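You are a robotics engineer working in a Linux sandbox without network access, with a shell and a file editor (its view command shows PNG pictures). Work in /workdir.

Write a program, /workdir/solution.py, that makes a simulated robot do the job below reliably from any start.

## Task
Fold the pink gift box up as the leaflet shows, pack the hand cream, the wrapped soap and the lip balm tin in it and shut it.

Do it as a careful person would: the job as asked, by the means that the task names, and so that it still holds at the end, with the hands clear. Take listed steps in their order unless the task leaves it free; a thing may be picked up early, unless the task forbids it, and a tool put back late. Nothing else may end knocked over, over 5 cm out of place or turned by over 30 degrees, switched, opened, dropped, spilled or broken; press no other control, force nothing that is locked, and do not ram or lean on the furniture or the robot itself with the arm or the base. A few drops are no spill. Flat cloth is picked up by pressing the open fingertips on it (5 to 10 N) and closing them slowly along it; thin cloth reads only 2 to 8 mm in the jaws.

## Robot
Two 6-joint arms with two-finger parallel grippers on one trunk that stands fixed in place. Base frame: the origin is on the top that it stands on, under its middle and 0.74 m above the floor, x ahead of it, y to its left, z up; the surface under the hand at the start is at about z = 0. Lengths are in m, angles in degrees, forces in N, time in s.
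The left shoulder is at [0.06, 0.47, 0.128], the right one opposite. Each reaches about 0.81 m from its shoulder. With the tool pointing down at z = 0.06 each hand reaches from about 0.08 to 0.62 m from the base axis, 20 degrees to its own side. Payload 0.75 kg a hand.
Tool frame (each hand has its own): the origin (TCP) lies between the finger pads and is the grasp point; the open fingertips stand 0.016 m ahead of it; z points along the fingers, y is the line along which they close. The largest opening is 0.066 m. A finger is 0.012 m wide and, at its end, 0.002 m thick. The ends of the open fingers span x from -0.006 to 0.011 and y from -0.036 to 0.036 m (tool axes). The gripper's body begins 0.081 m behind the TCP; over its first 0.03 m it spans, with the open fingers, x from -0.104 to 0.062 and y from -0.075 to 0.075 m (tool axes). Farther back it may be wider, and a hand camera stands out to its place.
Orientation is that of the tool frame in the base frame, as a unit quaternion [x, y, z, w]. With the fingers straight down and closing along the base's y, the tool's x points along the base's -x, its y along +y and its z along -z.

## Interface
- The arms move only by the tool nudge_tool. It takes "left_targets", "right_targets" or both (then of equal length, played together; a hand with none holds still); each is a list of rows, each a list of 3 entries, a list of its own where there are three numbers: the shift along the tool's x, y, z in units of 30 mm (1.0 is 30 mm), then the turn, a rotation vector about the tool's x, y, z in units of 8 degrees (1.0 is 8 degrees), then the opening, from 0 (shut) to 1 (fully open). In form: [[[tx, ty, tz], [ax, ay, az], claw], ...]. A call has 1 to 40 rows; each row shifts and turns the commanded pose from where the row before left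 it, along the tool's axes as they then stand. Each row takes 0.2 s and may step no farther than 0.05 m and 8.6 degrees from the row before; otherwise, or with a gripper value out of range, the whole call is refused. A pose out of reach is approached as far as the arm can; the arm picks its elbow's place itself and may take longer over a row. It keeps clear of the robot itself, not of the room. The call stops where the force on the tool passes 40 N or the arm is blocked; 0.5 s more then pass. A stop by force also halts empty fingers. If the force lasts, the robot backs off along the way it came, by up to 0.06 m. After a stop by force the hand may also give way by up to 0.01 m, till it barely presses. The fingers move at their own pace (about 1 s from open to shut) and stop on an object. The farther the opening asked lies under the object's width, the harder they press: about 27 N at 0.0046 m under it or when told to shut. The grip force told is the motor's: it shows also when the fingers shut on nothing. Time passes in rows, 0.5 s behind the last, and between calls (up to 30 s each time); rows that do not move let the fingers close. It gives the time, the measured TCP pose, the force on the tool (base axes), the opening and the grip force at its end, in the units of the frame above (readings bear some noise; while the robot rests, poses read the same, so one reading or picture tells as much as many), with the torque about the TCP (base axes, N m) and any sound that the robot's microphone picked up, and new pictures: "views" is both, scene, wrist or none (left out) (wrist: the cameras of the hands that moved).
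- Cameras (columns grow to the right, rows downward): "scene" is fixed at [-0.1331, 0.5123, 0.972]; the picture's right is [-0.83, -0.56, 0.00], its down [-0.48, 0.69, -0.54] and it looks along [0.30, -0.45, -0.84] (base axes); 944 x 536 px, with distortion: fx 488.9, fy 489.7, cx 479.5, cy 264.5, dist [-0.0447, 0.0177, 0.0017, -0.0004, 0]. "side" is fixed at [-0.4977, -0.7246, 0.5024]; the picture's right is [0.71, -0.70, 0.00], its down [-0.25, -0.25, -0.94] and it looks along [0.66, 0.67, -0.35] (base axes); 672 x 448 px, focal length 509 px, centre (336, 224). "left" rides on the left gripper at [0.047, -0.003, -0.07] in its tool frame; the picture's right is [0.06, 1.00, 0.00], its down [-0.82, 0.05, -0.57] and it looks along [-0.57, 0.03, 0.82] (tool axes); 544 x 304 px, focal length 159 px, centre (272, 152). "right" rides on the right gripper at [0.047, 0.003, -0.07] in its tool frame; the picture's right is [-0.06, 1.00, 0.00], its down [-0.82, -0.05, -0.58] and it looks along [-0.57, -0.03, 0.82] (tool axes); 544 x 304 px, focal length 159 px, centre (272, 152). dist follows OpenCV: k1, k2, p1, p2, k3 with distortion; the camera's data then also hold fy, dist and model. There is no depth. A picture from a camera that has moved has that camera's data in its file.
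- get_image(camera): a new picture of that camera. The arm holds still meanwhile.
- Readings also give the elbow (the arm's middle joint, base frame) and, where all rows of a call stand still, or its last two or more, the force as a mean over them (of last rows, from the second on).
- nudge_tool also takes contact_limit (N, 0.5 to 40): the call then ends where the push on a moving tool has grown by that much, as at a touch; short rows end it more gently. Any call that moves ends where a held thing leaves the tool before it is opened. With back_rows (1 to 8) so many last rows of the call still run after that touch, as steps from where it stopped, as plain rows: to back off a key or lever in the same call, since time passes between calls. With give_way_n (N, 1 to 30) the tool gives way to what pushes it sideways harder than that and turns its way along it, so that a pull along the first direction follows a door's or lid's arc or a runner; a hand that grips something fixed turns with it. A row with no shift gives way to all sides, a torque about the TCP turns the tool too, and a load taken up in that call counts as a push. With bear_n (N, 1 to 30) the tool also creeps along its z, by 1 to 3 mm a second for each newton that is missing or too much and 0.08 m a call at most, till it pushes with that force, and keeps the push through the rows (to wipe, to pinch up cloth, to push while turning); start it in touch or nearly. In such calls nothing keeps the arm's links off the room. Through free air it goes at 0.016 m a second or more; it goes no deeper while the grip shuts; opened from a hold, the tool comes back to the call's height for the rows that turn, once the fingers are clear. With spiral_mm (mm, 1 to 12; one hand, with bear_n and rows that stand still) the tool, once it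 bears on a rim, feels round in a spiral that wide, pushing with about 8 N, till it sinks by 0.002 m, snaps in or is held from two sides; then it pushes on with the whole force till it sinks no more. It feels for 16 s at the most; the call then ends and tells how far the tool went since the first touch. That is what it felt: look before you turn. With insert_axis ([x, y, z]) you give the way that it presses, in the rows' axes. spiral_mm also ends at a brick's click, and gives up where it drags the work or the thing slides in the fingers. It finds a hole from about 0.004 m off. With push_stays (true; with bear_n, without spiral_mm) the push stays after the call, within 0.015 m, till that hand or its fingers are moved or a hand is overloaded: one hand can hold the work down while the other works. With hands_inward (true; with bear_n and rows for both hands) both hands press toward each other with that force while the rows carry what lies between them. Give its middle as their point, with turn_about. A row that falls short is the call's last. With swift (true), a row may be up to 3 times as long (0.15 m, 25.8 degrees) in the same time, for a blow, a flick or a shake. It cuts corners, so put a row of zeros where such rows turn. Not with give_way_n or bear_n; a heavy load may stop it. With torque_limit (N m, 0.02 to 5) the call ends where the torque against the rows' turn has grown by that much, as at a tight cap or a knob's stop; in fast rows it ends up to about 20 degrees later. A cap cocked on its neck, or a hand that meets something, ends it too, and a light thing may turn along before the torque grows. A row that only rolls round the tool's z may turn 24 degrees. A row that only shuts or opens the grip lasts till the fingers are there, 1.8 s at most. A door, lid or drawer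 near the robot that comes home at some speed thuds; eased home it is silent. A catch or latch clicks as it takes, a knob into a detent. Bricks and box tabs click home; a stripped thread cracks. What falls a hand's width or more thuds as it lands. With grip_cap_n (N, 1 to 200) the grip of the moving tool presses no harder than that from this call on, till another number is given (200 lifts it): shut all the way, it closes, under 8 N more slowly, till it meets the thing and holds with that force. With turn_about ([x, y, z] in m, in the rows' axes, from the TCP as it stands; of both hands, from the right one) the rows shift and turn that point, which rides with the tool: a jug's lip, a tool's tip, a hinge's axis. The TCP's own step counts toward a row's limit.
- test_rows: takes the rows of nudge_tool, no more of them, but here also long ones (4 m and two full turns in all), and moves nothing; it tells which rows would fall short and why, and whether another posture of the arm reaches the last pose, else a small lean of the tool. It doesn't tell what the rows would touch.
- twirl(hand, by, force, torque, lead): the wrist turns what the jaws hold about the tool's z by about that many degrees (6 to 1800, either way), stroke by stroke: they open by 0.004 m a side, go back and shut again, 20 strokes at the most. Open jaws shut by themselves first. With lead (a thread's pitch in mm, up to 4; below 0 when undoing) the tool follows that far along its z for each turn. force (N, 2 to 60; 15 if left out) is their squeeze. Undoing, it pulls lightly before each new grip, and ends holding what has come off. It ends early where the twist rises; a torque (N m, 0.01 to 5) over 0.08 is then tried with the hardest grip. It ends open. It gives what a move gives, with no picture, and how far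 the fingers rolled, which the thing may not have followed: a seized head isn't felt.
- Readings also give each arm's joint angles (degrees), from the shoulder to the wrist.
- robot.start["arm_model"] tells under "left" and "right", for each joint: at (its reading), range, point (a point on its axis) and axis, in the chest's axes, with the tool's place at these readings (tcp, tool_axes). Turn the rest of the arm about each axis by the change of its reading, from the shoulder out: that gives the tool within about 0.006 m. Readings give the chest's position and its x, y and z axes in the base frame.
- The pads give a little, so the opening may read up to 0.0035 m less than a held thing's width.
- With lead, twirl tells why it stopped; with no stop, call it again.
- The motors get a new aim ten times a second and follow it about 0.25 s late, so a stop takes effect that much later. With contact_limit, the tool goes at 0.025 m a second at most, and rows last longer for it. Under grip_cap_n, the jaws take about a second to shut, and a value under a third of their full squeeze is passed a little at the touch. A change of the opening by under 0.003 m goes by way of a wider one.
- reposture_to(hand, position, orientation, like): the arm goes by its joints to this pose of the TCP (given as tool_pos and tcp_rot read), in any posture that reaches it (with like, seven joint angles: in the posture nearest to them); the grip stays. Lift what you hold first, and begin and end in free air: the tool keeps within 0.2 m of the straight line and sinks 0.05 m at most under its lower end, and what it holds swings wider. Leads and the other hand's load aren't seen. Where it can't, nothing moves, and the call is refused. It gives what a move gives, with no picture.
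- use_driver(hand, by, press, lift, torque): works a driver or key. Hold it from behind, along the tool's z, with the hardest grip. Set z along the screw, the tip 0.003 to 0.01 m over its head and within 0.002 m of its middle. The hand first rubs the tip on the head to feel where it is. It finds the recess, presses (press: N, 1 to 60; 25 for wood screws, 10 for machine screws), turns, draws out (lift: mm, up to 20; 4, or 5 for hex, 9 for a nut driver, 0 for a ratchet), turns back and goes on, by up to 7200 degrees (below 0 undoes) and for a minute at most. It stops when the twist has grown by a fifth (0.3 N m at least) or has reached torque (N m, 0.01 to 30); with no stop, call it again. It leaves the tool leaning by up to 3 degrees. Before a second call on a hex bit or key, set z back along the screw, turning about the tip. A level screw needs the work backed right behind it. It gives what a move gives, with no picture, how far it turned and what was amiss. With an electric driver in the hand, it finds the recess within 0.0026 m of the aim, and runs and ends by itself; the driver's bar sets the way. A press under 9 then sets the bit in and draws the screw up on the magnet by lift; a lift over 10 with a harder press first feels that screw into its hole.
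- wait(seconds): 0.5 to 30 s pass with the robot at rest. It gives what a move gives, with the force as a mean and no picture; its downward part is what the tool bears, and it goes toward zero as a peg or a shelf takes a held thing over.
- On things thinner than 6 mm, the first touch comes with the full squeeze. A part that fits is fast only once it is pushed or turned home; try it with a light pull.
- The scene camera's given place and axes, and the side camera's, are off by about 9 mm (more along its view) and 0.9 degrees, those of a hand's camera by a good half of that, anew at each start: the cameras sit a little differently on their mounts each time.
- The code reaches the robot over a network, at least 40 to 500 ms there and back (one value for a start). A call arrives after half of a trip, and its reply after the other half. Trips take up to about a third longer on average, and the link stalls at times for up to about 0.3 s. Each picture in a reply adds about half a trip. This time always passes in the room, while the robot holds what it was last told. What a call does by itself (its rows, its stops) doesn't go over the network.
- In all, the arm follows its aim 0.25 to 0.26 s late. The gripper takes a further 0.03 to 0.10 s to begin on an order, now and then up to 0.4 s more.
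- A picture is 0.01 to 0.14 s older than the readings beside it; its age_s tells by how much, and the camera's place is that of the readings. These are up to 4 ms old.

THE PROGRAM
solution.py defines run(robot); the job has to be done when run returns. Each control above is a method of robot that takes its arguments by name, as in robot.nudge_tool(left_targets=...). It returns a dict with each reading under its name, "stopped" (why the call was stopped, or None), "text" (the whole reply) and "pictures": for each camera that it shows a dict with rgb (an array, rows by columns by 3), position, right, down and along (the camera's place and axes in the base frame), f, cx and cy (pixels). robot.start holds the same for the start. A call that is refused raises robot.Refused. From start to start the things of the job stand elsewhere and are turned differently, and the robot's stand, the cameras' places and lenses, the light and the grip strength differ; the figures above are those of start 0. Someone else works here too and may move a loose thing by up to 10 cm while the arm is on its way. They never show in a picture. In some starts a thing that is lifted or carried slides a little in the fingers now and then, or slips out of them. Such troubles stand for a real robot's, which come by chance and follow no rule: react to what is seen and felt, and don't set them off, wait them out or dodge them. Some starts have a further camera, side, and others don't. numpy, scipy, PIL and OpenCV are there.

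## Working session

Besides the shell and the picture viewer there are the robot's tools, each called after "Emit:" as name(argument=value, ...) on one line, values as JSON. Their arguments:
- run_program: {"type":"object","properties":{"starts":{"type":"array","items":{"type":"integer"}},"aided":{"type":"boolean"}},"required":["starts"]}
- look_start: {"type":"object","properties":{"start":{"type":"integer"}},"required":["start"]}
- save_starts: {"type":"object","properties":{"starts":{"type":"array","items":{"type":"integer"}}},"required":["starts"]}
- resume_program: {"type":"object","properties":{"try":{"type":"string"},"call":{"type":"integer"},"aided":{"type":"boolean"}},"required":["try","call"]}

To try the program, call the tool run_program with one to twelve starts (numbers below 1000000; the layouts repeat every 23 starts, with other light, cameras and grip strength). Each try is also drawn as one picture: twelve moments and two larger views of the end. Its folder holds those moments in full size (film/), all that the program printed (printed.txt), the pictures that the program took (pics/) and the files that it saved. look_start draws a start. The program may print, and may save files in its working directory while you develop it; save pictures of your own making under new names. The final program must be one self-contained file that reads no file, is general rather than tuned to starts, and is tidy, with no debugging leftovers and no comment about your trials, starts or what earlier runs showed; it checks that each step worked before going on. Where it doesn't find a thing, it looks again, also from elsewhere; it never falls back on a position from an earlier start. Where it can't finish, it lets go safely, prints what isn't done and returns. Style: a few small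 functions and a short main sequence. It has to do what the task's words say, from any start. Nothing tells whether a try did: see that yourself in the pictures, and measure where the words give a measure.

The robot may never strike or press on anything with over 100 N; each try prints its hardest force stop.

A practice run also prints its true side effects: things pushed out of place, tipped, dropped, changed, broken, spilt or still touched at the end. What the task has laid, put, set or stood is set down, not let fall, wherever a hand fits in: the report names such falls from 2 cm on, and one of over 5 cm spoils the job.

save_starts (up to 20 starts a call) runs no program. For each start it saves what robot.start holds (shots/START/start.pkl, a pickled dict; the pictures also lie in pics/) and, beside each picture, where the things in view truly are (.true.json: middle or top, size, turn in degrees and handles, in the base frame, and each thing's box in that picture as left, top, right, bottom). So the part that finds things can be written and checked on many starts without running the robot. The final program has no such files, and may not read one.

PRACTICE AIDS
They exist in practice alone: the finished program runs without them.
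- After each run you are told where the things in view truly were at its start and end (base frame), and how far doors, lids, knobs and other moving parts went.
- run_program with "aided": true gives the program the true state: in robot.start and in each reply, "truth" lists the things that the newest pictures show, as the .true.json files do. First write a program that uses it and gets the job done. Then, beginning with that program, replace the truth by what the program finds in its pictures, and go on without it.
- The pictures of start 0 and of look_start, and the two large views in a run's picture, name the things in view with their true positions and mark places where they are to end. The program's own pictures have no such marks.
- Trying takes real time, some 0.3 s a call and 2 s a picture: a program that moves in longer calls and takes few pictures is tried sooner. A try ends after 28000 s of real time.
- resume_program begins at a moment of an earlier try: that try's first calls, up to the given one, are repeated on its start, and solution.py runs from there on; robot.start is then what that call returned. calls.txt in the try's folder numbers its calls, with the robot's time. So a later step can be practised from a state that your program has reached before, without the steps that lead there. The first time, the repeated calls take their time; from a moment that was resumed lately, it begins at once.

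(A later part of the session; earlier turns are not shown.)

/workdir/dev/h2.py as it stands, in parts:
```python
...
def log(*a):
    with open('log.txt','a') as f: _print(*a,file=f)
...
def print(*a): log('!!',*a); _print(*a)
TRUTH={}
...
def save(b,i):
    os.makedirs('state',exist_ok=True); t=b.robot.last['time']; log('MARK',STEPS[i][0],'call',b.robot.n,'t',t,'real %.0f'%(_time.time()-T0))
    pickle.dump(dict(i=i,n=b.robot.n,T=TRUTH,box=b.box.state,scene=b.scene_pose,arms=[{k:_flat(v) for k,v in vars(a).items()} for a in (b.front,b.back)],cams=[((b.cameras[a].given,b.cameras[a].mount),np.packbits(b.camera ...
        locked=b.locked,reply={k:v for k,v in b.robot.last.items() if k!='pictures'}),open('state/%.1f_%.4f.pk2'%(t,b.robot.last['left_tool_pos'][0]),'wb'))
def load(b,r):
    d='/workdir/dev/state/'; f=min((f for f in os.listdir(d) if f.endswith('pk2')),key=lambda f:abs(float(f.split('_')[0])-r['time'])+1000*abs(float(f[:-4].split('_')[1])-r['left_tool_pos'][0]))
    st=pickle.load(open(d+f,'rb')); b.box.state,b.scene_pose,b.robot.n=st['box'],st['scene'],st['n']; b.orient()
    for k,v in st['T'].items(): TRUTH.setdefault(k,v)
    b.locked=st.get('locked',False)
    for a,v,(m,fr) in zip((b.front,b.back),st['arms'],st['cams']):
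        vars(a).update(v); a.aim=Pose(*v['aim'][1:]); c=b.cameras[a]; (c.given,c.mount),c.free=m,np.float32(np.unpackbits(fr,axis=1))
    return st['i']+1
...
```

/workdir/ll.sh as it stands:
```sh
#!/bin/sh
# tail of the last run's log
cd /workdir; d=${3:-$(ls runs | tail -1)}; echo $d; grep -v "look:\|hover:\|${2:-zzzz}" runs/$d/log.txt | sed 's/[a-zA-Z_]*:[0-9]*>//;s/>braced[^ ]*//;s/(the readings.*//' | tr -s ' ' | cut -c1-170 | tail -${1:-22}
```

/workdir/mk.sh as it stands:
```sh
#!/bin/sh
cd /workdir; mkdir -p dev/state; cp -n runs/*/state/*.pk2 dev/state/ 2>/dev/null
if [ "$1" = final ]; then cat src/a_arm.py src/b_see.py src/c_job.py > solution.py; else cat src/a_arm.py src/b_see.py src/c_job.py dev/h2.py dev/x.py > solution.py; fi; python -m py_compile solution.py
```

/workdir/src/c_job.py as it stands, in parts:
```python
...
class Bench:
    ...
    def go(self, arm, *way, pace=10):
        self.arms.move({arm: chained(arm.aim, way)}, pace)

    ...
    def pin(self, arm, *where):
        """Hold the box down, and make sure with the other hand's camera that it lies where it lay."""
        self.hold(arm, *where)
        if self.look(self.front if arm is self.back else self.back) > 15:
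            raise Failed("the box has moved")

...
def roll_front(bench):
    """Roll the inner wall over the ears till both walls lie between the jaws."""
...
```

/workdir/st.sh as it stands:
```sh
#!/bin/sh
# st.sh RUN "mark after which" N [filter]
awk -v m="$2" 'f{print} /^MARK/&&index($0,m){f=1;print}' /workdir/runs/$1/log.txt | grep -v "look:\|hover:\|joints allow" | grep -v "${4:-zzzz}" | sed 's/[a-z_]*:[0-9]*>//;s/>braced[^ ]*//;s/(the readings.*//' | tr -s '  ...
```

```bash
cd /workdir && W=200 ./st.sh 073_start49 "turn in the front ears" 48 | sed 's/roll_front:[0-9]*>//'; echo; W=200 ./st.sh 073_start59 "pack the lip" 34
```

```text
MARK turn in the front ears call 115 t 310.4 real 611
 . 116 pin:769>hold:728>travel:714 B[ 0 50 26] e[-2.4 -0.6 1.4] w0.0 f[-1 -1 0] 
 . 117 pin:769>hold:729 B[ 0 50 6] e[-2.1 -1.1 2. ] w0.0 f[-4 -6 18] 
 look 119 1 err [-2. -1.2 0.4] RS 94/89
 . 120 raise_front:985>pry:887>travel:714 F[ 0 -206 21] e[2.1 3.8 1.4] w0.0 f[-1 1 1] 
 . 121 raise_front:985>pry:888 F[ 0 -205 1] e[2.1 1.3 0. ] w0.0 f[0 0 9] 
 . 122 raise_front:985>pry:890 F[ 0 -197 1] e[2.9 2.2 0.1] w0.0 f[ 0 -11 3] B[ 0 50 6] e[-1.5 0.8 2.2] w0.0 f[-1 4 12] 
 . 123 raise_front:985>pry:891 F[ 0 -167 78] e[ 5.5 6.7 -2.8] w0.0 f[ 1 -4 0] B[ 0 50 6] e[-1.4 -0.3 1.8] w0.0 f[ 1 5 13] FW=4
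 . 124 raise_front:985>pry:892 F[ 0 -195 63] e[ 2.3 2.7 -0.9] w0.0 f[-1 4 0] B[ 0 50 6] e[-1.3 -0.1 1.6] w0.0 f[ 0 -7 19] 
 . 125 raise_front:986 F[ 0 -209 4] e[1.3 3.6 2.1] w0.0 f[0 1 1] 
 . 126 raise_front:989 F[ 0 -92 92] e[2.8 2.3 1.8] w0.0 f[ 0 -5 2] FW=61 IW=34 WT=28 box[205, -53, 1, -180, 0]
 . 127 roll_front:1006 F[ 0 -69 52] e[3.7 3.1 3.3] w55.2 f[0 1 5] FW=90 IW=40 WT=37
 . 128 roll_front:1007 F[ 0 -83 13] e[2.3 4. 3.2] w21.3 f[1 4 1] FW=89 IW=82 LFE=90 WT=84
 . 129 press_tabs_home:1015 F[ 0 -85 16] e[ 2. 2.5 -2. ] w8.3 f[-1 2 -5] IW=110 WT=70
 . 130 press_tabs_home:1017 F[ 0 -85 15] e[ 2.4 2.5 -0.6] w8.3 f[ 0 1 -1] 
 . 131 press_tabs_home:1015 F[ 0 -85 16] e[3. 2.4 1.8] w8.3 f[ 0 1 -1] 
 . 132 press_tabs_home:1017 F[ 0 -85 15] e[3.2 2.5 2.7] w8.3 f[ 1 -2 2] IW=107 WT=73
 . 133 press_tabs_home:1015 F[ 0 -85 16] e[3.3 2.7 4. ] w8.3 f[ 1 -1 -1] 
 . 134 press_tabs_home:1017 F[ 0 -85 15] e[3.2 3. 4.2] w8.3 f[ 0 -1 -1] 
 . 135 press_tabs_home:1015 F[ 0 -85 16] e[3.5 2.9 4. ] w8.9 f[-1 1 0] 
 . 136 press_tabs_home:1017 F[ 0 -85 15] e[4.2 2.8 1.9] w8.9 f[ 1 0 -2] box[204, -54, 3, -179, 1]
 . 137 press_tabs_home:1015 F[ 0 -85 16] e[3.7 2.6 2.4] w8.7 f[0 2 0] IW=111 WT=69
 . 138 press_tabs_home:1017 F[ 0 -85 15] e[3.8 2.8 1.6] w8.6 f[ 1 0 -1] IW=108 WT=72
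 . 139 press_tabs_home:1015 F[ 0 -85 16] e[3.9 2.6 2.1] w8.6 f[1 0 0] 
 . 140 press_tabs_home:1017 F[ 0 -85 15] e[3.9 2.7 2.5] w8.6 f[ 1 0 -1] 
 . 141 press_tabs_home:1015 F[ 0 -85 16] e[2.8 2.8 3.6] w8.6 f[ 0 4 -2] 
 . 142 press_tabs_home:1017 F[ 0 -85 15] e[2.9 2.6 4. ] w8.6 f[0 0 0] IW=107 WT=74
 . 143 press_tabs_home:1015 F[ 0 -85 16] e[3.4 2.6 4.4] w8.6 f[0 3 1] 
 . 144 press_tabs_home:1017 F[ 0 -85 15] e[3.4 2.6 5.3] w8.6 f[1 1 0] 
 . 145 press_tabs_home:1015 F[ 0 -85 16] e[3.4 2.8 6.2] w8.7 f[-1 2 0] 
 . 146 press_tabs_home:1017 F[ 0 -85 15] e[3.3 2.4 5.5] w8.7 f[0 0 0] 
 . 147 press_tabs_home:1015 F[ 0 -85 16] e[3.4 2.6 6.6] w8.7 f[ 1 1 -1] 
 . 148 press_tabs_home:1017 F[ 0 -85 15] e[3. 2.2 5.9] w8.7 f[1 2 0] IW=105 WT=75
 . 149 press_tabs_home:1015 F[ 0 -85 16] e[2.3 2.2 6.3] w8.7 f[0 2 0] 
 . 150 press_tabs_home:1017 F[ 0 -85 15] e[2.2 2.5 6.7] w8.7 f[1 1 0] 
 . 151 press_tabs_home:1015 F[ 0 -85 16] e[1.5 2.3 6.8] w8.7 f[1 2 0] 
 . 152 press_tabs_home:1017 F[ 0 -85 15] e[1.6 2.2 6.9] w8.7 f[0 0 0] 
 . 153 press_tabs_home:1015 F[ 0 -85 16] e[1.7 2.3 6.9] w8.7 f[-1 3 0] 
 . 154 press_tabs_home:1017 F[ 0 -85 15] e[1.7 2.4 7.2] w8.7 f[1 3 1] 
 . 155 press_tabs_home:1015 F[ 0 -85 16] e[0.2 2.1 8.6] w8.7 f[ 1 3 -1] 
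 . 156 press_tabs_home:1017 F[ 0 -85 15] e[0.5 1.9 5.5] w8.7 f[ 1 3 -5] 
 . 157 press_tabs_home:1015 F[ 0 -85 16] e[0.9 1.8 5.2] w8.7 f[1 5 0] 
 . 158 press_tabs_home:1017 F[ 0 -85 15] e[1.1 1.8 6.8] w8.7 f[0 2 1] 
 . 159 press_tabs_home:1015 F[ 0 -85 16] e[0.1 1.7 7.1] w8.7 f[0 3 0] 
 . 160 press_tabs_home:1017 F[ 0 -85 15] e[0.2 1.7 6.7] w8.7 f[1 1 1] 
 . 161 press_tabs_home:1015 F[ 0 -85 16] e[0.1 1.8 6.8] w8.7 f[-1 4 0] 
 . 162 press_tabs_home:1017 F[ 0 -85 15] e[0.3 1.5 6.4] w8.7 f[1 1 0] 
 . 163 press_tabs_home:1015 F[ 0 -85 16] e[0.3 1.6 7.4] w8.7 f[1 2 1] 

MARK pack the lip balm call 299 t 793.0 real 1258
 . 300 travel:714 F[ 0 -84 75] e[ 1.5 -5.6 0.3] w0.0 f[-1 0 1] 
 . 301 shut:1182 F[ 0 -84 55] e[ 4.1 -10.5 -9.1] w0.0 f[-1 0 2] 
 . 302 shut:1183 B[ 0 104 186] e[ 0.2 2.8 -1.7] w0.0 f[ 0 2 -1] L=5
 . 303 shut:1183 B[ 0 1 110] e[1. 2.2 1.1] w0.0 f[0 2 1] BW=90 L=53 box[181, 11, 2, 180, 0] cream[179, -25, 13, 5, 0] soap[200, 50, 13, 90, 0] tin[150, 37, 13, 3, 0]
 . 304 shut:1184 F[ 0 -107 94] e[ 1. -5.6 0.6] w0.0 f[ 1 0 -1] L=56 box[181, 6, 2, -180, 0] cream[179, -30, 13, 5, 0] soap[200, 46, 13, 90, 0] tin[150, 33, 13, 3, 0]
 . 305 shut:1185 B[ 0 3 89] e[1.3 0.8 0.9] w0.0 f[1 3 1] L=67
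 . 306 shut:1186 F[ 0 -71 89] e[ 1.3 -4.1 0.7] w0.0 f[ 1 -3 0] F=100
 . 307 shut:1187 F[ 0 -76 60] e[ 0.7 -3.6 2.1] w0.0 f[0 0 2] B[ 0 -3 73] e[ 1.2 1.7 -0.1] w0.0 f[1 3 1] F=95 L=80
 . 308 shut:1188 F[ 0 -106 60] e[ 0.6 -4.1 1. ] w0.0 f[-1 2 -1] 
 . 309 shut:1189 B[ 0 -5 55] e[1.9 2.6 7.8] w0.0 f[ 1 5 21] L=85
 . 310 shut:1190 
 . 311 shut:1191 B[ 0 4 125] e[ 0.4 2.2 -1.1] w0.0 f[ 0 -3 -1] BW=87 F=92 L=82 soap[200, 48, 13, 90, 0] tin[151, 35, 13, 3, 0]
 . 312 shut:1192 
 look 317 2 err [ 0.8 -2.8 0.4] BW 87/87 L 81/82 F 105/92 LW 117/98 RS 94/90
!! Trying to shut the box: the lid doesn't stay down
 . 318 back_off:818 F[ 1 -81 170] e[ 1.2 -5.3 1.5] w66.0 f[ 0 -2 -1] 
 . 319 back_off:819 F[ 1 -81 170] e[ 1.2 -5.1 1.6] w66.0 f[ 0 -2 -1] 
 . 320 anchor:221 
 . 321 back_off:818 B[ 4 309 110] e[ 2.1 4.2 -2.8] w65.6 f[-1 -1 -2] 
 . 322 back_off:819 B[ 4 317 150] e[ 0.8 2.7 -2.4] w65.6 f[ 0 -1 -2] 
 . 323 anchor:221 
 look 328 2 err [ 0.3 -3.3 0.3] F 105/92 LW 117/98 RS 94/90
 . 329 bring:810>tow:795>travel:714 F[ 0 -85 70] e[-0.5 -1.7 0.3] w35.7 f[0 1 2] F=90 L=88
 . 330 bring:810>tow:800 F[ 0 -85 80] e[ -3.3 -13.1 -12.5] w35.8 f[ 0 -1 2] box[182, -1, 2, -180, 0] cream[181, -36, 13, 5, 0] soap[201, 40, 13, 90, 0] tin[152, 28, 13, 3, 0]
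 > 330 stopped in row 6 (left hand): the force on the tool passed its limit at 54 N 
!! Trying to shut the box: stopped in row 6 (left hand): the force on the tool passed its limit at 54 N 
 . 331 back_off:818 F[ -3 -98 68] e[ 0.1 -0.5 0.4] w45.0 f[0 1 1] 
 . 332 back_off:819 F[ -2 -101 128] e[0.2 0.9 7. ] w45.0 f[ 0 0 -1] 
 . 333 anchor:221 
 . 334 back_off:818 B[ 2 290 108] e[-0.1 -0.3 0.4] w65.6 f[0 0 0] 
 . 335 back_off:819 B[ 1 298 150] e[-1.1 -0.5 0.9] w65.6 f[ 0 -1 -1] 
 . 336 anchor:221 
 look 341 2 err [-0. -3.8 -0.2] BW 95/87 L 81/88 F 105/90 LW 117/97 RS 94/90
```

```bash
cd /workdir && W=200 ./st.sh 073_start65 "fold up the back wall" 62 "anchor"
```

```text
MARK fold up the back wall call 221 t 681.7 real 1096
 . 222 bring:810>tow:795>travel:714 F[ 0 -85 70] e[-1.4 -5.3 -3.2] w36.4 f[0 0 1] 
 . 223 bring:810>tow:800 F[ 0 -85 49] e[-0.9 -1.1 -1.2] w30.1 f[-1 0 -2] box[179, -5, 2, -180, 0]
 . 224 bring:810>tow:800 F[ 0 -85 80] e[-0.5 -1.7 -0. ] w30.1 f[ 1 0 -2] 
 look 229 2 err [ 0.9 -1.9 -0.1] RS 94/90
 . 230 pack:1146 left 
 . 232 approach:1127 left 
 find green True [243. 303. 97. 9.] err [ 1.5 -1. ]
 . 233 approach:1130 F[ -62 -310 70] e[-0.9 0.4 -1.3] w65.9 f[0 0 2] cream[215, 319, 19, -84, 0]
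 . 234 approach:1127 left 
 find green True [218. 320. 96. 9.] err [2.8 1.2]
 . 235 approach:1130 F[ -37 -327 70] e[-0.6 -0.6 -2.6] w65.9 f[-1 2 0] 
 . 236 approach:1127 left 
 find green True [218. 319. 96. 9.] err [ 2.9 -0.3]
 . 237 approach:1130 F[ -37 -326 70] e[ 0. -1.5 -2.5] w65.9 f[ 2 -2 0] 
 . 238 pack:1150 F[ -37 -326 16] e[-0.5 -0.2 16.6] w65.8 f[-1 1 6] 
 > 238 stopped in row 9 (left hand): the force on the tool passed its limit at 52 N 
!! Trying to pack the hand cream: stopped in row 9 (left hand): the force on the tool passed its limit at 52 N 
 . 239 back_off:818 F[ -38 -326 32] e[ 0.5 -0.9 0.9] w65.9 f[ 1 -1 0] 
 . 240 back_off:819 F[ -39 -307 92] e[-1. 2. 4.4] w65.9 f[ 0 1 -3] 
 . 242 back_off:818 B[ -3 301 114] e[-0.1 0.1 0.3] w66.1 f[1 0 0] 
 . 243 back_off:819 B[ -2 308 150] e[-1.1 0.5 1.8] w66.1 f[-1 1 -2] 
 look 249 2 err [ 0.8 -1.7 -0.1] RS 94/90
 . 250 pack:1146 left 
 . 252 approach:1127 left 
 find green True [217. 319. 96. 9.] err [ 1.2 -0.4]
 . 253 approach:1130 F[ -37 -325 70] e[-1. 0.7 0.7] w65.9 f[-2 3 0] 
 . 254 approach:1127 left 
 find green True [218. 319. 96. 9.] err [ 2.4 -0.4]
 . 255 approach:1130 F[ -38 -325 70] e[-0.3 -0.1 0.3] w65.9 f[0 1 0] 
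 . 256 pack:1150 F[ -38 -325 16] e[-1.8 1.5 16.7] w65.8 f[-1 1 6] 
 > 256 stopped in row 9 (left hand): the force on the tool passed its limit at 55 N 
!! Trying to pack the hand cream: stopped in row 9 (left hand): the force on the tool passed its limit at 55 N 
 . 257 back_off:818 F[ -40 -324 32] e[ 0.2 -1.2 1.2] w0.1 f[0 1 1] cream[223, 320, 19, -83, 0]
 > 257 stopped in row 1 (left hand): the held thing left the tool; the commanded pose is now the measured one
 . 258 back_off:818 F[ -40 -324 32] e[-0.3 1. 0.5] w65.3 f[-2 1 3] soap[166, 295, 19, -83, 0]
 . 259 back_off:819 F[ -41 -305 92] e[-0.7 1.3 2.6] w65.4 f[ 0 1 -2] 
 . 261 back_off:818 B[ 0 298 106] e[-0. -0.2 0.2] w66.1 f[1 1 0] 
 . 262 back_off:819 B[ -1 307 150] e[-0.4 0.3 1.1] w66.1 f[ 0 0 -2] 
 look 268 2 err [ 1.1 -1.9 -0.2] RS 94/90
 . 269 pack:1146 left 
 . 271 approach:1127 left 
 find green True [223. 319. 97. 9.] err [ 1.2 -1.3]
 . 272 approach:1130 F[ -42 -326 70] e[1.7 2.4 0.7] w65.4 f[-2 3 0] 
 . 273 approach:1127 left 
 find green True [224. 319. 97. 9.] err [ 1.9 -1.3]
 . 274 approach:1130 F[ -43 -326 70] e[1.3 1.8 0.4] w65.4 f[0 1 0] 
 . 275 pack:1150 F[ -43 -326 16] e[-0.9 -1.1 -0.9] w28.2 f[-1 1 6] 
 . 276 pack:1154 F[ -43 -326 42] e[-1.2 -0.1 -0.9] w28.2 f[ 0 0 -2] cream[223, 319, 45, -83, 0]
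 . 277 pack:1154 F[ 3 -135 72] e[-0.8 -0.3 0.5] w28.2 f[ 1 -3 0] cream[178, 129, 77, 0, 0]
 . 278 pack:1154 F[ 3 32 28] e[1.2 0.4 1.5] w28.2 f[-1 1 0] cream[174, -38, 33, 0, 0]
 . 279 pack:1157 F[ 3 32 21] e[1.1 0.9 1.5] w28.2 f[1 0 2] cream[175, -39, 26, 0, 0]
 . 280 pack:1157 F[ 3 32 15] e[ 1.4 -0.2 1.9] w28.2 f[-1 1 1] cream[174, -38, 20, 0, 0]
 . 281 pack:1157 F[ 3 32 11] e[ 1.2 -0.1 0.9] w28.2 f[0 0 1] cream[174, -38, 15, 0, 0]
 . 282 pack:1157 F[ 3 32 8] e[1. 0.5 1.5] w28.2 f[-1 0 7] cream[174, -38, 13, 0, 0]
 . 283 pack:1159 F[ 3 32 78] e[ 1.3 0.3 -0.6] w38.9 f[ 0 1 -2] cream[174, -40, 13, 0, 0]
 look 288 2 err [ 0.9 -1.6 -0.1] RS 94/90
 . 289 pack:1161 left 
MARK pack the hand cream call 289 t 812.1 real 1254
 . 290 pack:1146 left 
 . 292 approach:1127 left 
 find purple True [167. 294. 97. 9.] err [ 0.9 -1.2]
```

```bash
cd /workdir && W=200 ./st.sh 073_start59 "pack the hand cream" 44 "anchor\| left $" ; grep -h "pack:115[0-9]" runs/073_start54/log.txt | sed 's/(the readings.*//' | tr -s ' ' | cut -c1-130 | sed -n '9,34p'
```

```text
MARK pack the hand cream call 257 t 715.0 real 1159
 . 258 pack:1146 left 
 . 260 approach:1127 left 
 find purple True [145. 283. 93. 9.] err [0.7 0.1]
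 . 261 approach:1130 F[ 36 -287 70] e[ 1.2 -3.3 1.7] w64.7 f[-1 3 0] 
 . 262 approach:1127 left 
 find purple True [145. 283. 93. 9.] err [0.9 0.2]
 . 263 approach:1130 F[ 36 -287 70] e[ 1.4 -3.5 1. ] w64.7 f[-1 2 0] 
 . 264 pack:1150 F[ 36 -287 16] e[ 0.2 -4.1 -0.3] w42.9 f[0 0 7] 
 . 265 pack:1154 F[ 36 -287 42] e[ 0.9 -3.2 -0.4] w42.9 f[ 0 0 -3] soap[143, 282, 44, -87, 0]
 . 266 pack:1154 F[ -25 -135 72] e[ 0.2 -4. -0. ] w42.9 f[ 2 -2 0] soap[208, 135, 75, 0, 0]
 . 267 pack:1154 F[-25 -29 28] e[ 2.1 -4.7 0. ] w42.9 f[0 0 0] soap[200, 35, 31, 90, 1]
 . 268 pack:1157 F[-25 -29 21] e[ 2.3 -4.5 -0.1] w42.9 f[0 2 1] soap[200, 35, 24, 90, 1]
 . 269 pack:1157 F[-25 -29 15] e[ 2.4 -4.5 -0. ] w42.9 f[-1 0 1] soap[200, 35, 18, 90, 1]
 . 270 pack:1157 F[-25 -29 11] e[ 2.4 -4.4 -0.2] w42.9 f[0 0 0] soap[199, 35, 14, 89, 1]
 . 271 pack:1157 F[-25 -29 8] e[ 2.5 -4.2 1.4] w42.9 f[ 0 -1 6] 
 . 272 pack:1159 F[-25 -29 78] e[ 2.4 -4.8 1. ] w53.4 f[ 0 0 -1] 
 look 277 2 err [-0.6 2.1 0.7] F 105/78 LW 117/98 RS 94/90
 . 278 pack:1161 left 
MARK pack the soap call 278 t 755.0 real 1209
 . 279 pack:1146 left 
 . 281 approach:1127 left 
 find gold True [ 68. 281. 90. 9.] err [0.3 1.2]
 . 282 approach:1130 F[ 112 -285 70] e[ 1. -3.4 0.7] w65.5 f[0 2 0] 
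 . 283 approach:1127 left 
 find gold True [ 68. 281. 90. 9.] err [0.3 0.8]
 . 284 approach:1130 F[ 112 -284 70] e[ 2.1 -4.5 -0.5] w65.5 f[-1 1 0] 
 . 285 pack:1150 F[ 112 -284 16] e[ 2.4 -3.8 -1.3] w51.7 f[0 1 6] tin[65, 281, 18, -88, 0]
 . 286 pack:1154 F[ 112 -284 42] e[ 2.7 -3.5 -1. ] w51.7 f[ 0 1 -2] tin[65, 280, 45, -87, 0]
 . 287 pack:1154 F[ 31 -135 72] e[ 1.4 -4.8 -0.2] w51.7 f[ 1 -3 -1] tin[151, 137, 75, 2, 0]
 . 288 pack:1154 F[ 31 -22 28] e[ 1.6 -4.6 0.2] w51.7 f[-1 2 0] tin[150, 23, 32, 2, 0]
 . 289 pack:1157 F[ 31 -22 21] e[ 1.5 -4. 0.4] w51.7 f[0 0 0] tin[150, 23, 25, 2, 0]
 . 290 pack:1157 F[ 31 -22 15] e[ 1.6 -4.1 -0.1] w51.7 f[-1 0 0] tin[150, 22, 19, 2, 0]
 . 291 pack:1157 F[ 31 -22 11] e[ 1.6 -4.1 0.1] w51.7 f[0 1 0] tin[150, 22, 15, 2, 0]
 . 292 pack:1157 F[ 31 -22 8] e[ 1.4 -3.7 1.1] w51.7 f[-2 0 4] tin[150, 22, 13, 2, 0]
 . 293 pack:1159 F[ 31 -22 78] e[ 1.7 -4.8 2.3] w62.6 f[-1 0 -1] box[180, 1, 2, 180, 0] cream[178, -35, 13, 5, 0] soap[200, 41, 13, 90, 0] tin[150, 27, 13, 3, 0]
 look 298 2 err [0.1 1. 0.2] F 105/78 LW 117/98 RS 94/90
 . 299 pack:1161 left 
MARK pack the lip balm call 299 t 793.0 real 1258
 . 300 travel:714 F[ 0 -84 75] e[ 1.5 -5.6 0.3] w0.0 f[-1 0 1] 
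 . 301 shut:1182 F[ 0 -84 55] e[ 4.1 -10.5 -9.1] w0.0 f[-1 0 2] 
 . 302 shut:1183 B[ 0 104 186] e[ 0.2 2.8 -1.7] w0.0 f[ 0 2 -1] L=5
 . 303 shut:1183 B[ 0 1 110] e[1. 2.2 1.1] w0.0 f[0 2 1] BW=90 L=53 box[181, 11, 2, 180, 0] cream[179, -25, 13, 5, 0] soap[200, 50, 13, 90, 0] tin[150, 37, 13, 3, 0]
 . 304 shut:1184 F[ 0 -107 94] e[ 1. -5.6 0.6] w0.0 f[ 1 0 -1] L=56 box[181, 6, 2, -180, 0] cream[179, -30, 13, 5, 0] soap[200, 46, 13, 90, 0] tin[150, 33, 13, 3, 0]
 . 237 pack:1159 F[ 3 32 78] e[1. 0.9 1.1] w39.7 f[-1 0 -3] LBE=88 box[179, -9, 2, 180, 0]
 . 250 pack:1150 F[ 18 -306 16] e[-2.6 2.1 -2.1] w43.1 f[-1 0 7] soap[163, 296, 18, -74, 0]
 . 251 pack:1154 F[ 18 -306 42] e[-2.8 2.6 -2.4] w43.1 f[ 0 1 -2] soap[163, 295, 44, -74, 0]
 . 252 pack:1154 F[ -25 -135 72] e[ 13.4 -61.6 -16.7] w0.1 f[-2 2 -1] soap[177, 230, 19, -47, 0]
 . 253 pack:1154 F[ -25 -135 72] e[ 0.5 -0.3 9.3] w0.1 f[ 1 -3 0] 
 . 271 pack:1150 F[ 3 -242 16] e[ 0. 0.6 -0.5] w43.0 f[0 0 5] 
 . 272 pack:1154 F[ 3 -242 42] e[-0.4 0.4 0.4] w43.0 f[ 0 0 -3] soap[177, 230, 45, -46, 0]
 . 273 pack:1154 F[ -25 -135 72] e[ 15.3 -62.1 -21.4] w0.0 f[-2 2 0] soap[180, 223, 18, -44, 12]
 . 274 pack:1154 F[ -25 -135 72] e[ 0.8 -1.2 9. ] w0.0 f[ 1 -3 0] 
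 . 292 pack:1150 F[ 0 -235 8] e[-5.9 -3.5 3.7] w43.8 f[-4 -5 22] soap[185, 228, 19, -42, 13] tin[85, 271, 18, -74, 0] board[157, 2
 . 293 pack:1154 F[ 0 -235 34] e[-2.2 0.9 -1. ] w43.8 f[ 0 0 -3] soap[181, 223, 40, -43, 12]
 . 294 pack:1154 F[ -25 -135 72] e[-0.6 -1.5 -0.5] w43.8 f[ 1 -2 -1] soap[204, 125, 78, -1, 13]
 . 295 pack:1154 F[-25 -29 28] e[ 0.5 -0.2 0.8] w43.8 f[-1 1 1] soap[204, 18, 35, 89, 12]
 . 296 pack:1157 F[-25 -29 21] e[0.7 0.1 0.2] w43.8 f[0 1 1] soap[203, 18, 28, 89, 12]
 . 297 pack:1157 F[-25 -29 15] e[ 0.8 0.6 -0.2] w43.8 f[0 2 1] soap[203, 17, 21, 89, 12]
 . 298 pack:1157 F[-25 -29 11] e[0.3 1.5 2. ] w43.7 f[1 0 5] soap[204, 16, 20, 89, 10]
 . 299 pack:1157 F[-25 -29 8] e[-0.1 3.1 2.8] w43.5 f[0 1 5] soap[204, 15, 17, 90, 7]
 . 300 pack:1159 F[-25 -29 78] e[ 1. 0.3 -0.3] w54.3 f[ 0 0 -2] cream[172, -45, 13, 0, 0] soap[204, 15, 13, 91, 0]
 . 313 pack:1150 F[ 94 -280 16] e[-0.4 0.9 -0.3] w51.4 f[-1 1 6] 
 . 314 pack:1154 F[ 94 -280 42] e[0.8 1.2 0.6] w51.4 f[-1 0 -3] tin[85, 271, 45, -74, 0]
 . 315 pack:1154 F[ 31 -135 72] e[-1.4 -1. -0.5] w51.4 f[ 1 -3 0] tin[148, 126, 74, 15, 0]
 . 316 pack:1154 F[ 31 -22 28] e[-0.6 0.6 0.4] w51.4 f[0 0 0] tin[147, 11, 31, 15, 0]
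 . 317 pack:1157 F[ 31 -22 21] e[-0.3 0.4 -0.1] w51.4 f[-1 1 0] tin[147, 12, 23, 15, 0]
 . 318 pack:1157 F[ 31 -22 15] e[-0.1 -0.1 0.1] w51.4 f[0 0 1] tin[146, 12, 17, 15, 0]
 . 319 pack:1157 F[ 31 -22 11] e[-0.2 0.4 0.2] w51.4 f[-1 0 1] tin[147, 11, 14, 15, 0]
 . 320 pack:1157 F[ 31 -22 8] e[0.1 0.3 2. ] w51.4 f[-2 0 6] 
```

```bash
cd /workdir && python - <<'EOF'
import re,glob,numpy as np
for d in sorted(glob.glob('runs/073_*')):
    out={'F':[], 'B':[]}
    for l in open(d+'/log.txt'):
        if 'survey' in l and 'hover' in l:
            n=int(l.split()[1])
            for a,e in re.findall(r'([FB])\[[^\]]*\] e\[([^\]]*)\]',l):
                out[a].append((n,*map(float,e.split())))
    for a in 'FB':
        v=np.array(out[a]); v=v[v[:,0]<310]
        print(d[-7:],a,' '.join('(%4.1f %4.1f %4.1f)'%tuple(c[:,1:].mean(0)) for c in np.array_split(v,5)))
EOF
grep "hover" runs/073_start59/log.txt | grep -o "^  \. [0-9]*\|F\[[^]]*\] e\[[^]]*\]" | tr -s ' ' | tr '\n' ' ' | sed 's/F\[[^]]*\]//g' | cut -c1-1200
```

```text
start46 F ( 0.2  0.4 -0.2) (-0.7  0.7 -0.6) (-0.7  1.0 -0.4) ( 0.5  0.7 -0.8) ( 0.1  1.4  0.2)
start46 B (-0.0 -0.5 -0.1) (-0.7 -1.2 -0.3) (-0.9 -0.4 -0.2) (-0.8 -1.0  1.0) (-2.2 -1.6  4.0)
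start49 F ( 0.2 -0.5 -0.5) ( 0.7 -1.0  0.2) ( 1.6 -0.2 -0.0) ( 0.2  0.7  0.9) ( 0.8 -0.7  0.5)
start49 B (-0.2  0.2 -0.5) ( 0.6 -0.2 -0.6) (-0.6 -1.0  0.7) (-0.6 -0.8  0.2) (-1.0  0.1  0.9)
start51 F ( 0.4 -0.4 -0.0) ( 0.5 -0.4 -0.7) ( 0.7 -1.4  0.2) ( 0.2 -1.9  0.3) ( 0.3 -2.1 -0.2)
start51 B (-0.6 -0.1  0.5) ( 0.2 -0.8  0.3) ( 0.1 -1.0  1.6) ( 0.5 -1.4  2.4) (-0.1 -0.9  4.2)
start53 F (-0.3 -0.2 -0.1) (-0.3 -0.6  0.1) ( 0.1 -0.8  0.2) (-0.4 -1.2 -1.0) ( 0.8 -0.7 -1.8)
start53 B (-1.2  0.5 -0.7) (-1.9  0.9  1.3) (-3.0  0.7  1.1) (-3.1  1.5  2.0) (-3.9 -0.4  6.2)
start54 F (-0.5  0.2 -0.0) (-0.4  0.2 -0.2) (-0.5  0.9 -1.1) (-1.5  1.5 -1.5) (-1.4  1.1  1.5)
start54 B (-0.1  0.0 -0.2) ( 0.1  0.1 -0.1) (-0.3  0.0  0.9) (-1.5 -0.2  1.2) (-0.6  0.3  0.3)
start58 F ( 0.8 -1.5 -0.5) ( 1.9 -2.1 -1.1) ( 2.9 -2.4 -0.9) ( 3.0 -2.1 -1.0) ( 3.4 -1.9 -0.2)
start58 B (-0.9 -1.3 -0.4) (-0.7 -0.9  0.5) (-0.8 -2.0  1.2) (-0.2 -2.5  0.7) ( 0.8 -3.4  3.7)
start59 F ( 0.3 -0.3  0.6) ( 0.4 -1.4  1.5) ( 1.9 -2.1  1.1) ( 1.5 -2.7  0.7) ( 2.0 -5.0  1.8)
start59 B (-0.2 -0.2 -0.6) ( 0.1 -0.8 -1.0) ( 0.0 -0.4  0.0) ( 0.7  1.4 -2.2) (-1.2 -0.2  3.1)
start60 F (-0.7 -0.5  0.3) (-0.8 -0.7 -0.5) (-0.7 -1.1 -0.8) ( 0.0 -0.8 -0.9) (-0.5 -2.0 -1.6)
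start60 B (-0.4  0.8 -0.5) ( 0.5 -0.9 -0.6) ( 0.4  0.1 -0.3) ( 2.3  0.8 -0.3) (-0.3 -0.2  2.9)
start62 F ( 0.1 -0.0 -0.5) ( 0.3 -1.1  0.7) (-0.4 -0.4 -1.4) (-1.3 -0.8 -2.1) (-1.0 -0.8 -1.2)
start62 B (-0.6  0.4 -0.3) ( 1.2 -0.4  0.2) ( 1.0  0.8  2.1) ( 0.1 -0.0  1.8) (-1.0 -0.4  5.3)
start63 F (-0.0 -0.6 -0.9) ( 0.1 -0.1 -0.1) ( 0.1 -1.5 -0.0) (-0.8 -1.6 -0.3) (-0.7 -1.2  0.4)
start63 B (-0.2  0.3 -0.2) (-0.4  0.7  1.3) (-0.3  1.8  2.3) (-0.4  1.6  2.5) (-1.6  1.5  5.4)
start65 F (-0.5 -0.9 -0.5) (-0.0 -2.8  0.9) (-1.3 -2.2  0.2) (-0.8 -1.6 -0.4) ( 0.9 -0.2  0.5)
start65 B (-0.3  0.7 -1.2) (-1.7  1.5  1.1) (-0.5  2.3  1.8) (-2.2  3.1  1.5) ( 0.1  0.8 -2.9)
start66 F (-0.2 -0.7 -0.1) ( 0.5 -1.3  0.9) ( 0.8 -1.2  2.4) ( 0.5 -1.1  2.1) ( 1.6  0.0  1.5)
start66 B (-0.3  0.2 -0.9) (-0.3  0.7  0.2) ( 0.5  1.4  1.9) (-1.0  0.6  1.2) (-2.2  0.0  5.3)
 . 4  e[ 1. 0.4 -0.9]  . 7  e[ 0.7 -0.7 -0.2]  . 10  e[-0. -0.6 1.2]  . 13  e[0.4 0.3 0.5]  . 16  e[-1.1 0.2 0.1]  . 19  e[-0.2 -0.8 0.4]  . 23  e[ 0.7 -0.2 1.4]  . 30  e[-0.3 -0. 0.3]  . 37  e[ 0.1 -0.6 -0.5]  . 44  e[-0.3 0.2 -0.5]  . 62  e[ 1.4 -0.9 2.3]  . 69  e[ 1.1 -1.1 0.6]  . 87  e[ 0.4 -0.8 2.8]  . 103  e[-0.1 -1.9 1. ]  . 119  e[ 0.3 -2. 1.4]  . 139  e[ 2.5 -2.5 1.2]  . 146  e[ 1.6 -2.5 -0.3]  . 164  e[ 2. -1.1 2.5]  . 182  e[ 1.7 -2.3 1.2]  . 188  e[ 0.5 -3.7 0.1]  . 200  e[ 1.1 -2.8 -0.3]  . 211  e[ 2. -1.9 2.3]  . 224  . 225  e[ 2.3 -2.2 0.9]  . 232  . 233  e[ 2.1 -4.5 2.2]  . 238  e[ 1.6 -3.8 0.9]  . 252  . 253  e[ 2.1 -4.4 1.4]  . 259  e[ 1.7 -4. 0.7]  . 273  . 274  e[ 1.7 -5.5 2.2]  . 280  e[ 1.1 -4.5 0.4]  . 294  . 295  e[ 2.1 -5.8 1.4]  . 313  . 314  e[ 1.3 -5.8 0.5]  . 324  . 325  e[ 0.2 1.2 -0. ]  . 337  . 338  e[ 0.5 0.5 -0.9]  . 355  . 356  e[-0.2 -0.1 -0.5]  . 366  . 367  e[-0.2 1. -0. ]  . 381  . 382  e[ 0.2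 -0.4 0.1]  . 388  . 389  e[ 0.2 -1.3 1. ]  . 406  . 407  e[-0.4 -1.6 -1.3]  . 417  . 418  e[0.1 0.6 0.7]  . 425  . 426  e[ 0.5 -1.2 2. ]  . 440  . 441  e[-0. 0.2 -0.5]  . 458  . 459  e[-0.5 -0.2 0.1]  . 469  . 470  e[0. 1.2 0.1]  . 477  . 478  e[ 0.3 -0.
```

```bash
cd /workdir && cat > dev/x.py <<'EOF'
LAST=0
def EXTRA(b):
    arm,A=b.front,b.astride
    if b.robot.n<120:
        b.pin(b.back,0,50,18); roll_front(b)
        b.box["front wall"], b.box["wall top"], b.box["inner wall"] = 90, 82, 98
        l=A(7,arm.width+3.5); b.go(arm,l,l,*[A(16,7)]*4); save(b,4)
    def G(): log('grip',b.robot.last[arm.side+'_finger_force'],[round(TRUTH[k]['now'],1) for k in ('front wall','wall top','inner wall')])
    G()
    for gap,F in ((7,26),(7,34),(6,34),(5,34)):
        l=A(18,arm.width+3.5)
        if F>26: b.go(arm,l,l,*[A(18,gap)]*4); G()
        b.go(arm,*[A(15,gap,F)]*4,pace=2); G()
        b.go(arm,A(15,gap),pace=2); G()
        if b.arms.clicks>=2: break
EOF
./mk.sh
```

```text
(no output)
```

Emit:
resume_program(try="073_start49", call=115, aided=true)

```text
start 49: the program ran to its end; ended at 356 s after 16 calls; force stops 0; side effects: gift is still touched; gift front is still touched; gift inner is still touched; picture: runs/074_start49/film.png
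truly, at the start (base frame, m): pink gift box middle [0.22, -0.022, 0.002], turned 173.0 degrees; hand cream middle [0.258, 0.283, 0.019], turned -84.0 degrees; pink gift box inside top [0.22, -0.023, 0.003], turned 173.0 degrees; wrapped soap middle [0.185, 0.276, 0.019], turned -84.0 degrees; lip balm tin middle [0.11, 0.268, 0.019], turned -84.0 degrees; pink gift box left side middle [0.326, -0.035, 0.002], turned to -0.0 degrees (shut 90.0, open 0.0); pink gift box left front ear middle [0.34, 0.077, 0.002], turned to -0.0 degrees (shut 90.0, open 0.0); pink gift box front wall middle [0.234, 0.09, 0.002], turned to -0.0 degrees (shut 90.0, open 0.0); pink gift box wall top middle [0.237, 0.118, 0.002], turned to -0.0 degrees (shut 90.0, open 0.0); pink gift box inner wall middle [0.241, 0.147, 0.002], turned to -0.0 degrees (shut 90.0, open 0.0); gift box leaflet middle [0.521, 0.051, 0.133], turned -76.0 degrees; pink gift box left back ear middle [0.312, -0.146, 0.002], turned to 0.0 degrees (shut 90.0, open 0.0); pink gift box back wall middle [0.206, -0.133, 0.002], turned to -0.0 degrees (shut 90.0, open 0.0); pink gift box right side middle [0.113, -0.008, 0.002], turned to -0.0 degrees (shut 90.0, open 0.0); pink gift box right front ear middle [0.128, 0.103, 0.002], turned to -0.0 degrees (shut 90.0, open 0.0); pink gift box right back ear middle [0.1, -0.119, 0.002], turned to 0.0 degrees (shut 90.0, open 0.0)
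truly, at the end (base frame, m): pink gift box middle [0.205, -0.054, 0.003], turned -180.0 degrees; hand cream middle [0.258, 0.283, 0.019], turned -84.0 degrees; pink gift box inside top [0.205, -0.056, 0.004], turned -180.0 degrees; wrapped soap middle [0.185, 0.276, 0.019], turned -84.0 degrees; lip balm tin middle [0.11, 0.268, 0.019], turned -84.0 degrees; pink gift box inner wall middle [0.205, 0.026, 0.031], turned to 100.2 degrees (shut 90.0, open 0.0); pink gift box front wall middle [0.205, 0.032, 0.03], turned to 89.6 degrees (shut 90.0, open 0.0); pink gift box wall top middle [0.205, 0.029, 0.055], turned to 80.2 degrees (shut 90.0, open 0.0); pink gift box right front ear middle [0.153, 0.029, 0.029], turned to 89.6 degrees (shut 90.0, open 0.0); pink gift box left front ear middle [0.258, 0.029, 0.03], turned to 89.6 degrees (shut 90.0, open 0.0); pink gift box left back ear middle [0.259, -0.137, 0.027], turned to 90.5 degrees (shut 90.0, open 0.0); pink gift box back wall middle [0.206, -0.166, 0.002], turned to 1.0 degrees (shut 90.0, open 0.0); pink gift box right back ear middle [0.153, -0.138, 0.027], turned to 90.5 degrees (shut 90.0, open 0.0); pink gift box left side middle [0.287, -0.054, 0.028], turned to 89.1 degrees (shut 90.0, open 0.0); pink gift box right side middle [0.124, -0.055, 0.028], turned to 90.0 degrees (shut 90.0, open 0.0); pink gift box lid middle [0.207, -0.273, 0.002], turned to -0.2 degrees (shut 90.0, open 0.0)
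truly, parts that move: pink gift box left side turns from 90 (shut) to 0 (open) degrees: -0 at the start, -0 to 147.9 on the way, 89.1 at the end; pink gift box left front ear turns from 90 (shut) to 0 (open) degrees: -0 at the start, -32.8 to 154.1 on the way, 89.6 at the end; pink gift box front wall turns from 90 (shut) to 0 (open) degrees: -0 at the start, -0.1 to 90.5 on the way, 89.6 at the end; pink gift box wall top turns from 90 (shut) to 0 (open) degrees: -0 at the start, -0.5 to 96.4 on the way, 80.2 at the end; pink gift box inner wall turns from 90 (shut) to 0 (open) degrees: -0 at the start, -0.2 to 109.6 on the way, 100.2 at the end; pink gift box left back ear turns from 90 (shut) to 0 (open) degrees: 0 at the start, -32.7 to 152.6 on the way, 90.5 at the end; pink gift box back wall turns from 90 (shut) to 0 (open) degrees: -0 at the start, -0.3 to 1 on the way, 1 at the end; pink gift box right side turns from 90 (shut) to 0 (open) degrees: -0 at the start, -0 to 159.2 on the way, 90 at the end
```

```bash
cd /workdir && ./ll.sh 28; head -c 700 runs/073_start49/calls.txt
```

```text
074_start49
 . 116 pin:769>hold:728>travel:714 B[ 0 50 26] e[-2.1 -0.8 2.1] w0.4 f[ 1 -1 1] LBE=90 LS=88
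 . 117 pin:769>hold:729 B[ 0 50 6] e[-1.2 -1.3 1.7] w0.4 f[-2 -5 18] 
 look 119 1 err [-2. -1.2 0.4] RS 94/89
 . 120 roll_front:1005>raise_front:985>pry:887>travel:714 F[ 0 -206 21] e[1.8 3.7 1.5] w0.0 f[0 1 1] 
 . 121 roll_front:1005>raise_front:985>pry:888 F[ 0 -205 1] e[1.8 0.9 0. ] w0.0 f[-1 -1 12] 
 . 122 roll_front:1005>raise_front:985>pry:890 F[ 0 -197 1] e[2.7 1.5 0.2] w0.0 f[ 1 -13 5] B[ 0 50 6] e[-1.1 -0.2 2.1] w0.4 f[ 1 3 15] 
 . 123 roll_front:1005>raise_front:985>pry:891 F[ 0 -167 78] e[ 4.1 4. -2.2] w0.0 f[ 1 -8 2] B[ 0 50 6] e[-1.1 -0.7 2.2] w0.4 f[ 0 5 13] FW=34 IW=12 WT=13
 . 124 roll_front:1005>raise_front:985>pry:892 F[ 0 -195 63] e[ 2.9 2.4 -0.3] w0.0 f[-1 4 -1] B[ 0 50 6] e[-1.1 -0.2 1.9] w0.4 f[-1 -8 20] FW=10 IW=-0 WT=-0
 . 125 roll_front:1005>raise_front:986 F[ 0 -209 4] e[1.8 3.5 2.3] w0.0 f[1 2 2] 
 . 126 roll_front:1005>raise_front:989 F[ 0 -92 92] e[2.8 1.4 0.5] w0.0 f[ 1 -5 0] FW=76 IW=9 WT=20 box[206, -54, 1, -180, 0]
 . 127 roll_front:1006 F[ 0 -69 52] e[4.3 2.3 1.6] w55.6 f[-1 1 4] FW=90 IW=14 WT=61
 . 128 roll_front:1007 F[ 0 -83 13] e[2.5 7.4 5.5] w21.9 f[ 0 11 1] FW=89 IW=63 LFE=90 LS=90 WT=96
 . 129 EXTRA:1326 F[ 0 -85 16] e[2.5 3.3 4.2] w8.7 f[ 0 0 -5] IW=110 WT=70
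MARK turn in the front ears call 129 t 350.8 real 56
grip 11.8 [90.0, 70.4, 109.6]
 . 130 EXTRA:1332 F[ 0 -85 15] e[ 3.3 3.5 -0.6] w8.9 f[-3 16 14] IW=100 WT=80
 > 130 heard: click, click
grip 12.1 [89.6, 80.2, 100.2]
 . 131 EXTRA:1333 F[ 0 -85 15] e[3.8 3. 1.8] w8.9 f[ 0 1 -7] box[205, -54, 3, -180, 1]
grip 11.9 [89.6, 80.2, 100.2]
1 0.8 s reposture_to
2 1.8 s reposture_to
3 1.9 s get_image
4 6.9 s nudge_tool
5 7.1 s get_image
6 7.3 s get_image
7 9.9 s nudge_tool
8 10.1 s get_image
9 10.4 s get_image
10 13.8 s nudge_tool
11 14.0 s get_image
12 14.3 s get_image
13 18.3 s nudge_tool
14 18.5 s get_image
15 18.8 s get_image
16 22.6 s nudge_tool
17 22.8 s get_image
18 23.2 s get_image
19 27.6 s nudge_tool
20 27.8 s get_image
21 28.1 s get_image
22 28.4 s get_image
23 35.1 s nudge_tool
24 35.3 s get_image
25 35.7 s get_image
26 36.0 s get_image
27 39.5 s nudge_tool
28 42.4 s nudge_tool
29 49.5 s nudge_tool
30 52.4 s nudge_tool
31 52.6 s get_image
32 52.9 s get_image
33 53.2 s get_image
34 56.6 s nudge_tool
35 59.5 s nudge_to
```

```bash
cd /workdir && ./mk.sh; grep "^129 " runs/073_start49/calls.txt; ls dev/state | grep "^3[45][0-9]\." | tr '\n' ' '; sed -i "s|    st=pickle.load(open(d+f,'rb'))|    f=globals().get('STATE',f); st=pickle.load(open(d+f,'rb'))|" dev/h2.py; echo "STATE='$(ls runs/074_start49/state)'" >> dev/x.py; tail -1 dev/x.py; ./mk.sh
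```

```text
129 351.8 s nudge_tool
340.5_0.2078.pk2 340.8_0.1994.pk2 341.5_0.2040.pk2 342.3_0.1825.pk2 342.7.pkl 343.5_0.1997.pk2 344.1.pkl 344.2_0.2028.pk2 346.3_0.1821.pk2 346.8_0.1967.pk2 347.3_0.1970.pk2 347.4_0.1782.pk2 347.4_0.2052.pk2 347.6.pkl 348.0_0.1968.pk2 348.1_0.2081.pk2 349.0_0.1786.pk2 350.8_0.2009.pk2 351.7.pkl 354.3_0.1803.pk2 355.1_0.1815.pk2 STATE='350.8_0.2009.pk2'
```

Emit:
resume_program(try="073_start49", call=129, aided=true)

```text
start 49: the program ran to its end; ended at 381 s after 11 calls; force stops 0; side effects: gift is still touched; gift front is still touched; gift inner is still touched; picture: runs/075_start49/film.png
truly, at the start (base frame, m): pink gift box middle [0.22, -0.022, 0.002], turned 173.0 degrees; hand cream middle [0.258, 0.283, 0.019], turned -84.0 degrees; pink gift box inside top [0.22, -0.023, 0.003], turned 173.0 degrees; wrapped soap middle [0.185, 0.276, 0.019], turned -84.0 degrees; lip balm tin middle [0.11, 0.268, 0.019], turned -84.0 degrees; pink gift box left side middle [0.326, -0.035, 0.002], turned to -0.0 degrees (shut 90.0, open 0.0); pink gift box left front ear middle [0.34, 0.077, 0.002], turned to -0.0 degrees (shut 90.0, open 0.0); pink gift box front wall middle [0.234, 0.09, 0.002], turned to -0.0 degrees (shut 90.0, open 0.0); pink gift box wall top middle [0.237, 0.118, 0.002], turned to -0.0 degrees (shut 90.0, open 0.0); pink gift box inner wall middle [0.241, 0.147, 0.002], turned to -0.0 degrees (shut 90.0, open 0.0); gift box leaflet middle [0.521, 0.051, 0.133], turned -76.0 degrees; pink gift box left back ear middle [0.312, -0.146, 0.002], turned to 0.0 degrees (shut 90.0, open 0.0); pink gift box back wall middle [0.206, -0.133, 0.002], turned to -0.0 degrees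 (shut 90.0, open 0.0); pink gift box right side middle [0.113, -0.008, 0.002], turned to -0.0 degrees (shut 90.0, open 0.0); pink gift box right front ear middle [0.128, 0.103, 0.002], turned to -0.0 degrees (shut 90.0, open 0.0); pink gift box right back ear middle [0.1, -0.119, 0.002], turned to 0.0 degrees (shut 90.0, open 0.0)
truly, at the end (base frame, m): pink gift box middle [0.204, -0.054, 0.002], turned -180.0 degrees; hand cream middle [0.258, 0.283, 0.019], turned -84.0 degrees; pink gift box inside top [0.204, -0.055, 0.004], turned -180.0 degrees; wrapped soap middle [0.185, 0.276, 0.019], turned -84.0 degrees; lip balm tin middle [0.11, 0.268, 0.019], turned -84.0 degrees; pink gift box inner wall middle [0.204, 0.026, 0.03], turned to 102.6 degrees (shut 90.0, open 0.0); pink gift box front wall middle [0.204, 0.033, 0.029], turned to 89.7 degrees (shut 90.0, open 0.0); pink gift box wall top middle [0.204, 0.029, 0.055], turned to 77.8 degrees (shut 90.0, open 0.0); pink gift box right front ear middle [0.151, 0.029, 0.029], turned to 89.6 degrees (shut 90.0, open 0.0); pink gift box left front ear middle [0.256, 0.03, 0.029], turned to 89.6 degrees (shut 90.0, open 0.0); pink gift box left back ear middle [0.258, -0.136, 0.027], turned to 90.4 degrees (shut 90.0, open 0.0); pink gift box back wall middle [0.205, -0.166, 0.002], turned to 0.7 degrees (shut 90.0, open 0.0); pink gift box right back ear middle [0.152, -0.137, 0.027], turned to 90.5 degrees (shut 90.0, open 0.0); pink gift box left side middle [0.286, -0.053, 0.028], turned to 89.0 degrees (shut 90.0, open 0.0); pink gift box right side middle [0.123, -0.055, 0.028], turned to 89.6 degrees (shut 90.0, open 0.0); pink gift box lid middle [0.206, -0.273, 0.002], turned to -0.2 degrees (shut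 90.0, open 0.0)
truly, parts that move: pink gift box left side turns from 90 (shut) to 0 (open) degrees: -0 at the start, -0 to 89.5 on the way, 89 at the end; pink gift box left front ear turns from 90 (shut) to 0 (open) degrees: -0 at the start, -0 to 91.5 on the way, 89.6 at the end; pink gift box front wall turns from 90 (shut) to 0 (open) degrees: -0 at the start, -0 to 90.5 on the way, 89.7 at the end; pink gift box wall top turns from 90 (shut) to 0 (open) degrees: -0 at the start, -1.2 to 83.8 on the way, 77.8 at the end; pink gift box inner wall turns from 90 (shut) to 0 (open) degrees: -0 at the start, -0.8 to 110.1 on the way, 102.6 at the end; pink gift box left back ear turns from 90 (shut) to 0 (open) degrees: 0 at the start, 0 to 90.5 on the way, 90.4 at the end; pink gift box back wall turns from 90 (shut) to 0 (open) degrees: -0 at the start, -0 to 0.7 on the way, 0.7 at the end; pink gift box right side turns from 90 (shut) to 0 (open) degrees: -0 at the start, -0 to 89.6 on the way, 89.6 at the end
```

```bash
cd /workdir && ./ll.sh 28
```

```text
075_start49
grip 20.9 [90.0, 70.0, 110.1]
 . 130 EXTRA:1332 F[ 0 -85 15] e[ 2.3 2.7 -2.8] w8.5 f[-4 14 17] IW=108 WT=72
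grip 20.8 [89.9, 71.9, 108.3]
 . 131 EXTRA:1333 F[ 0 -85 15] e[ 2.5 2.6 -1.1] w8.5 f[-1 1 -2] 
grip 21.3 [89.9, 72.0, 108.1]
 . 132 EXTRA:1331 F[ 0 -85 18] e[3.1 2.7 1. ] w8.5 f[-1 0 0] 
grip 20.5 [89.9, 71.7, 108.4]
 . 133 EXTRA:1332 F[ 0 -85 15] e[ 3.1 2.8 -0.3] w8.6 f[-3 14 22] IW=105 WT=75
grip 20.8 [89.8, 75.2, 105.0]
 . 134 EXTRA:1333 F[ 0 -85 15] e[3.1 2.7 1.6] w8.6 f[ 0 -1 0] 
grip 20.6 [89.8, 75.6, 104.7]
 . 135 EXTRA:1331 F[ 0 -85 18] e[3.8 2.7 2.4] w8.6 f[0 2 0] 
grip 20.6 [89.8, 74.3, 105.9]
 . 136 EXTRA:1332 F[ 0 -85 15] e[3.8 2.9 2.4] w8.6 f[-2 10 22] IW=104 WT=77
grip 20.9 [89.7, 76.7, 103.6]
 . 137 EXTRA:1333 F[ 0 -85 15] e[3.6 2.6 3.7] w8.6 f[ 0 -3 0] 
grip 20.3 [89.7, 76.9, 103.4]
 . 138 EXTRA:1331 F[ 0 -85 18] e[3.9 2.8 4.2] w8.5 f[ 1 -2 0] IW=105 WT=75
grip 22.0 [89.8, 75.3, 105.0]
 . 139 EXTRA:1332 F[ 0 -85 15] e[4.1 2.5 1.4] w8.7 f[-4 13 21] IW=103 WT=78
grip 18.9 [89.7, 77.6, 102.8]
 . 140 EXTRA:1333 F[ 0 -85 15] e[4.1 2.9 3.1] w8.7 f[ 1 -1 -1] 
grip 18.5 [89.7, 77.8, 102.6]
```

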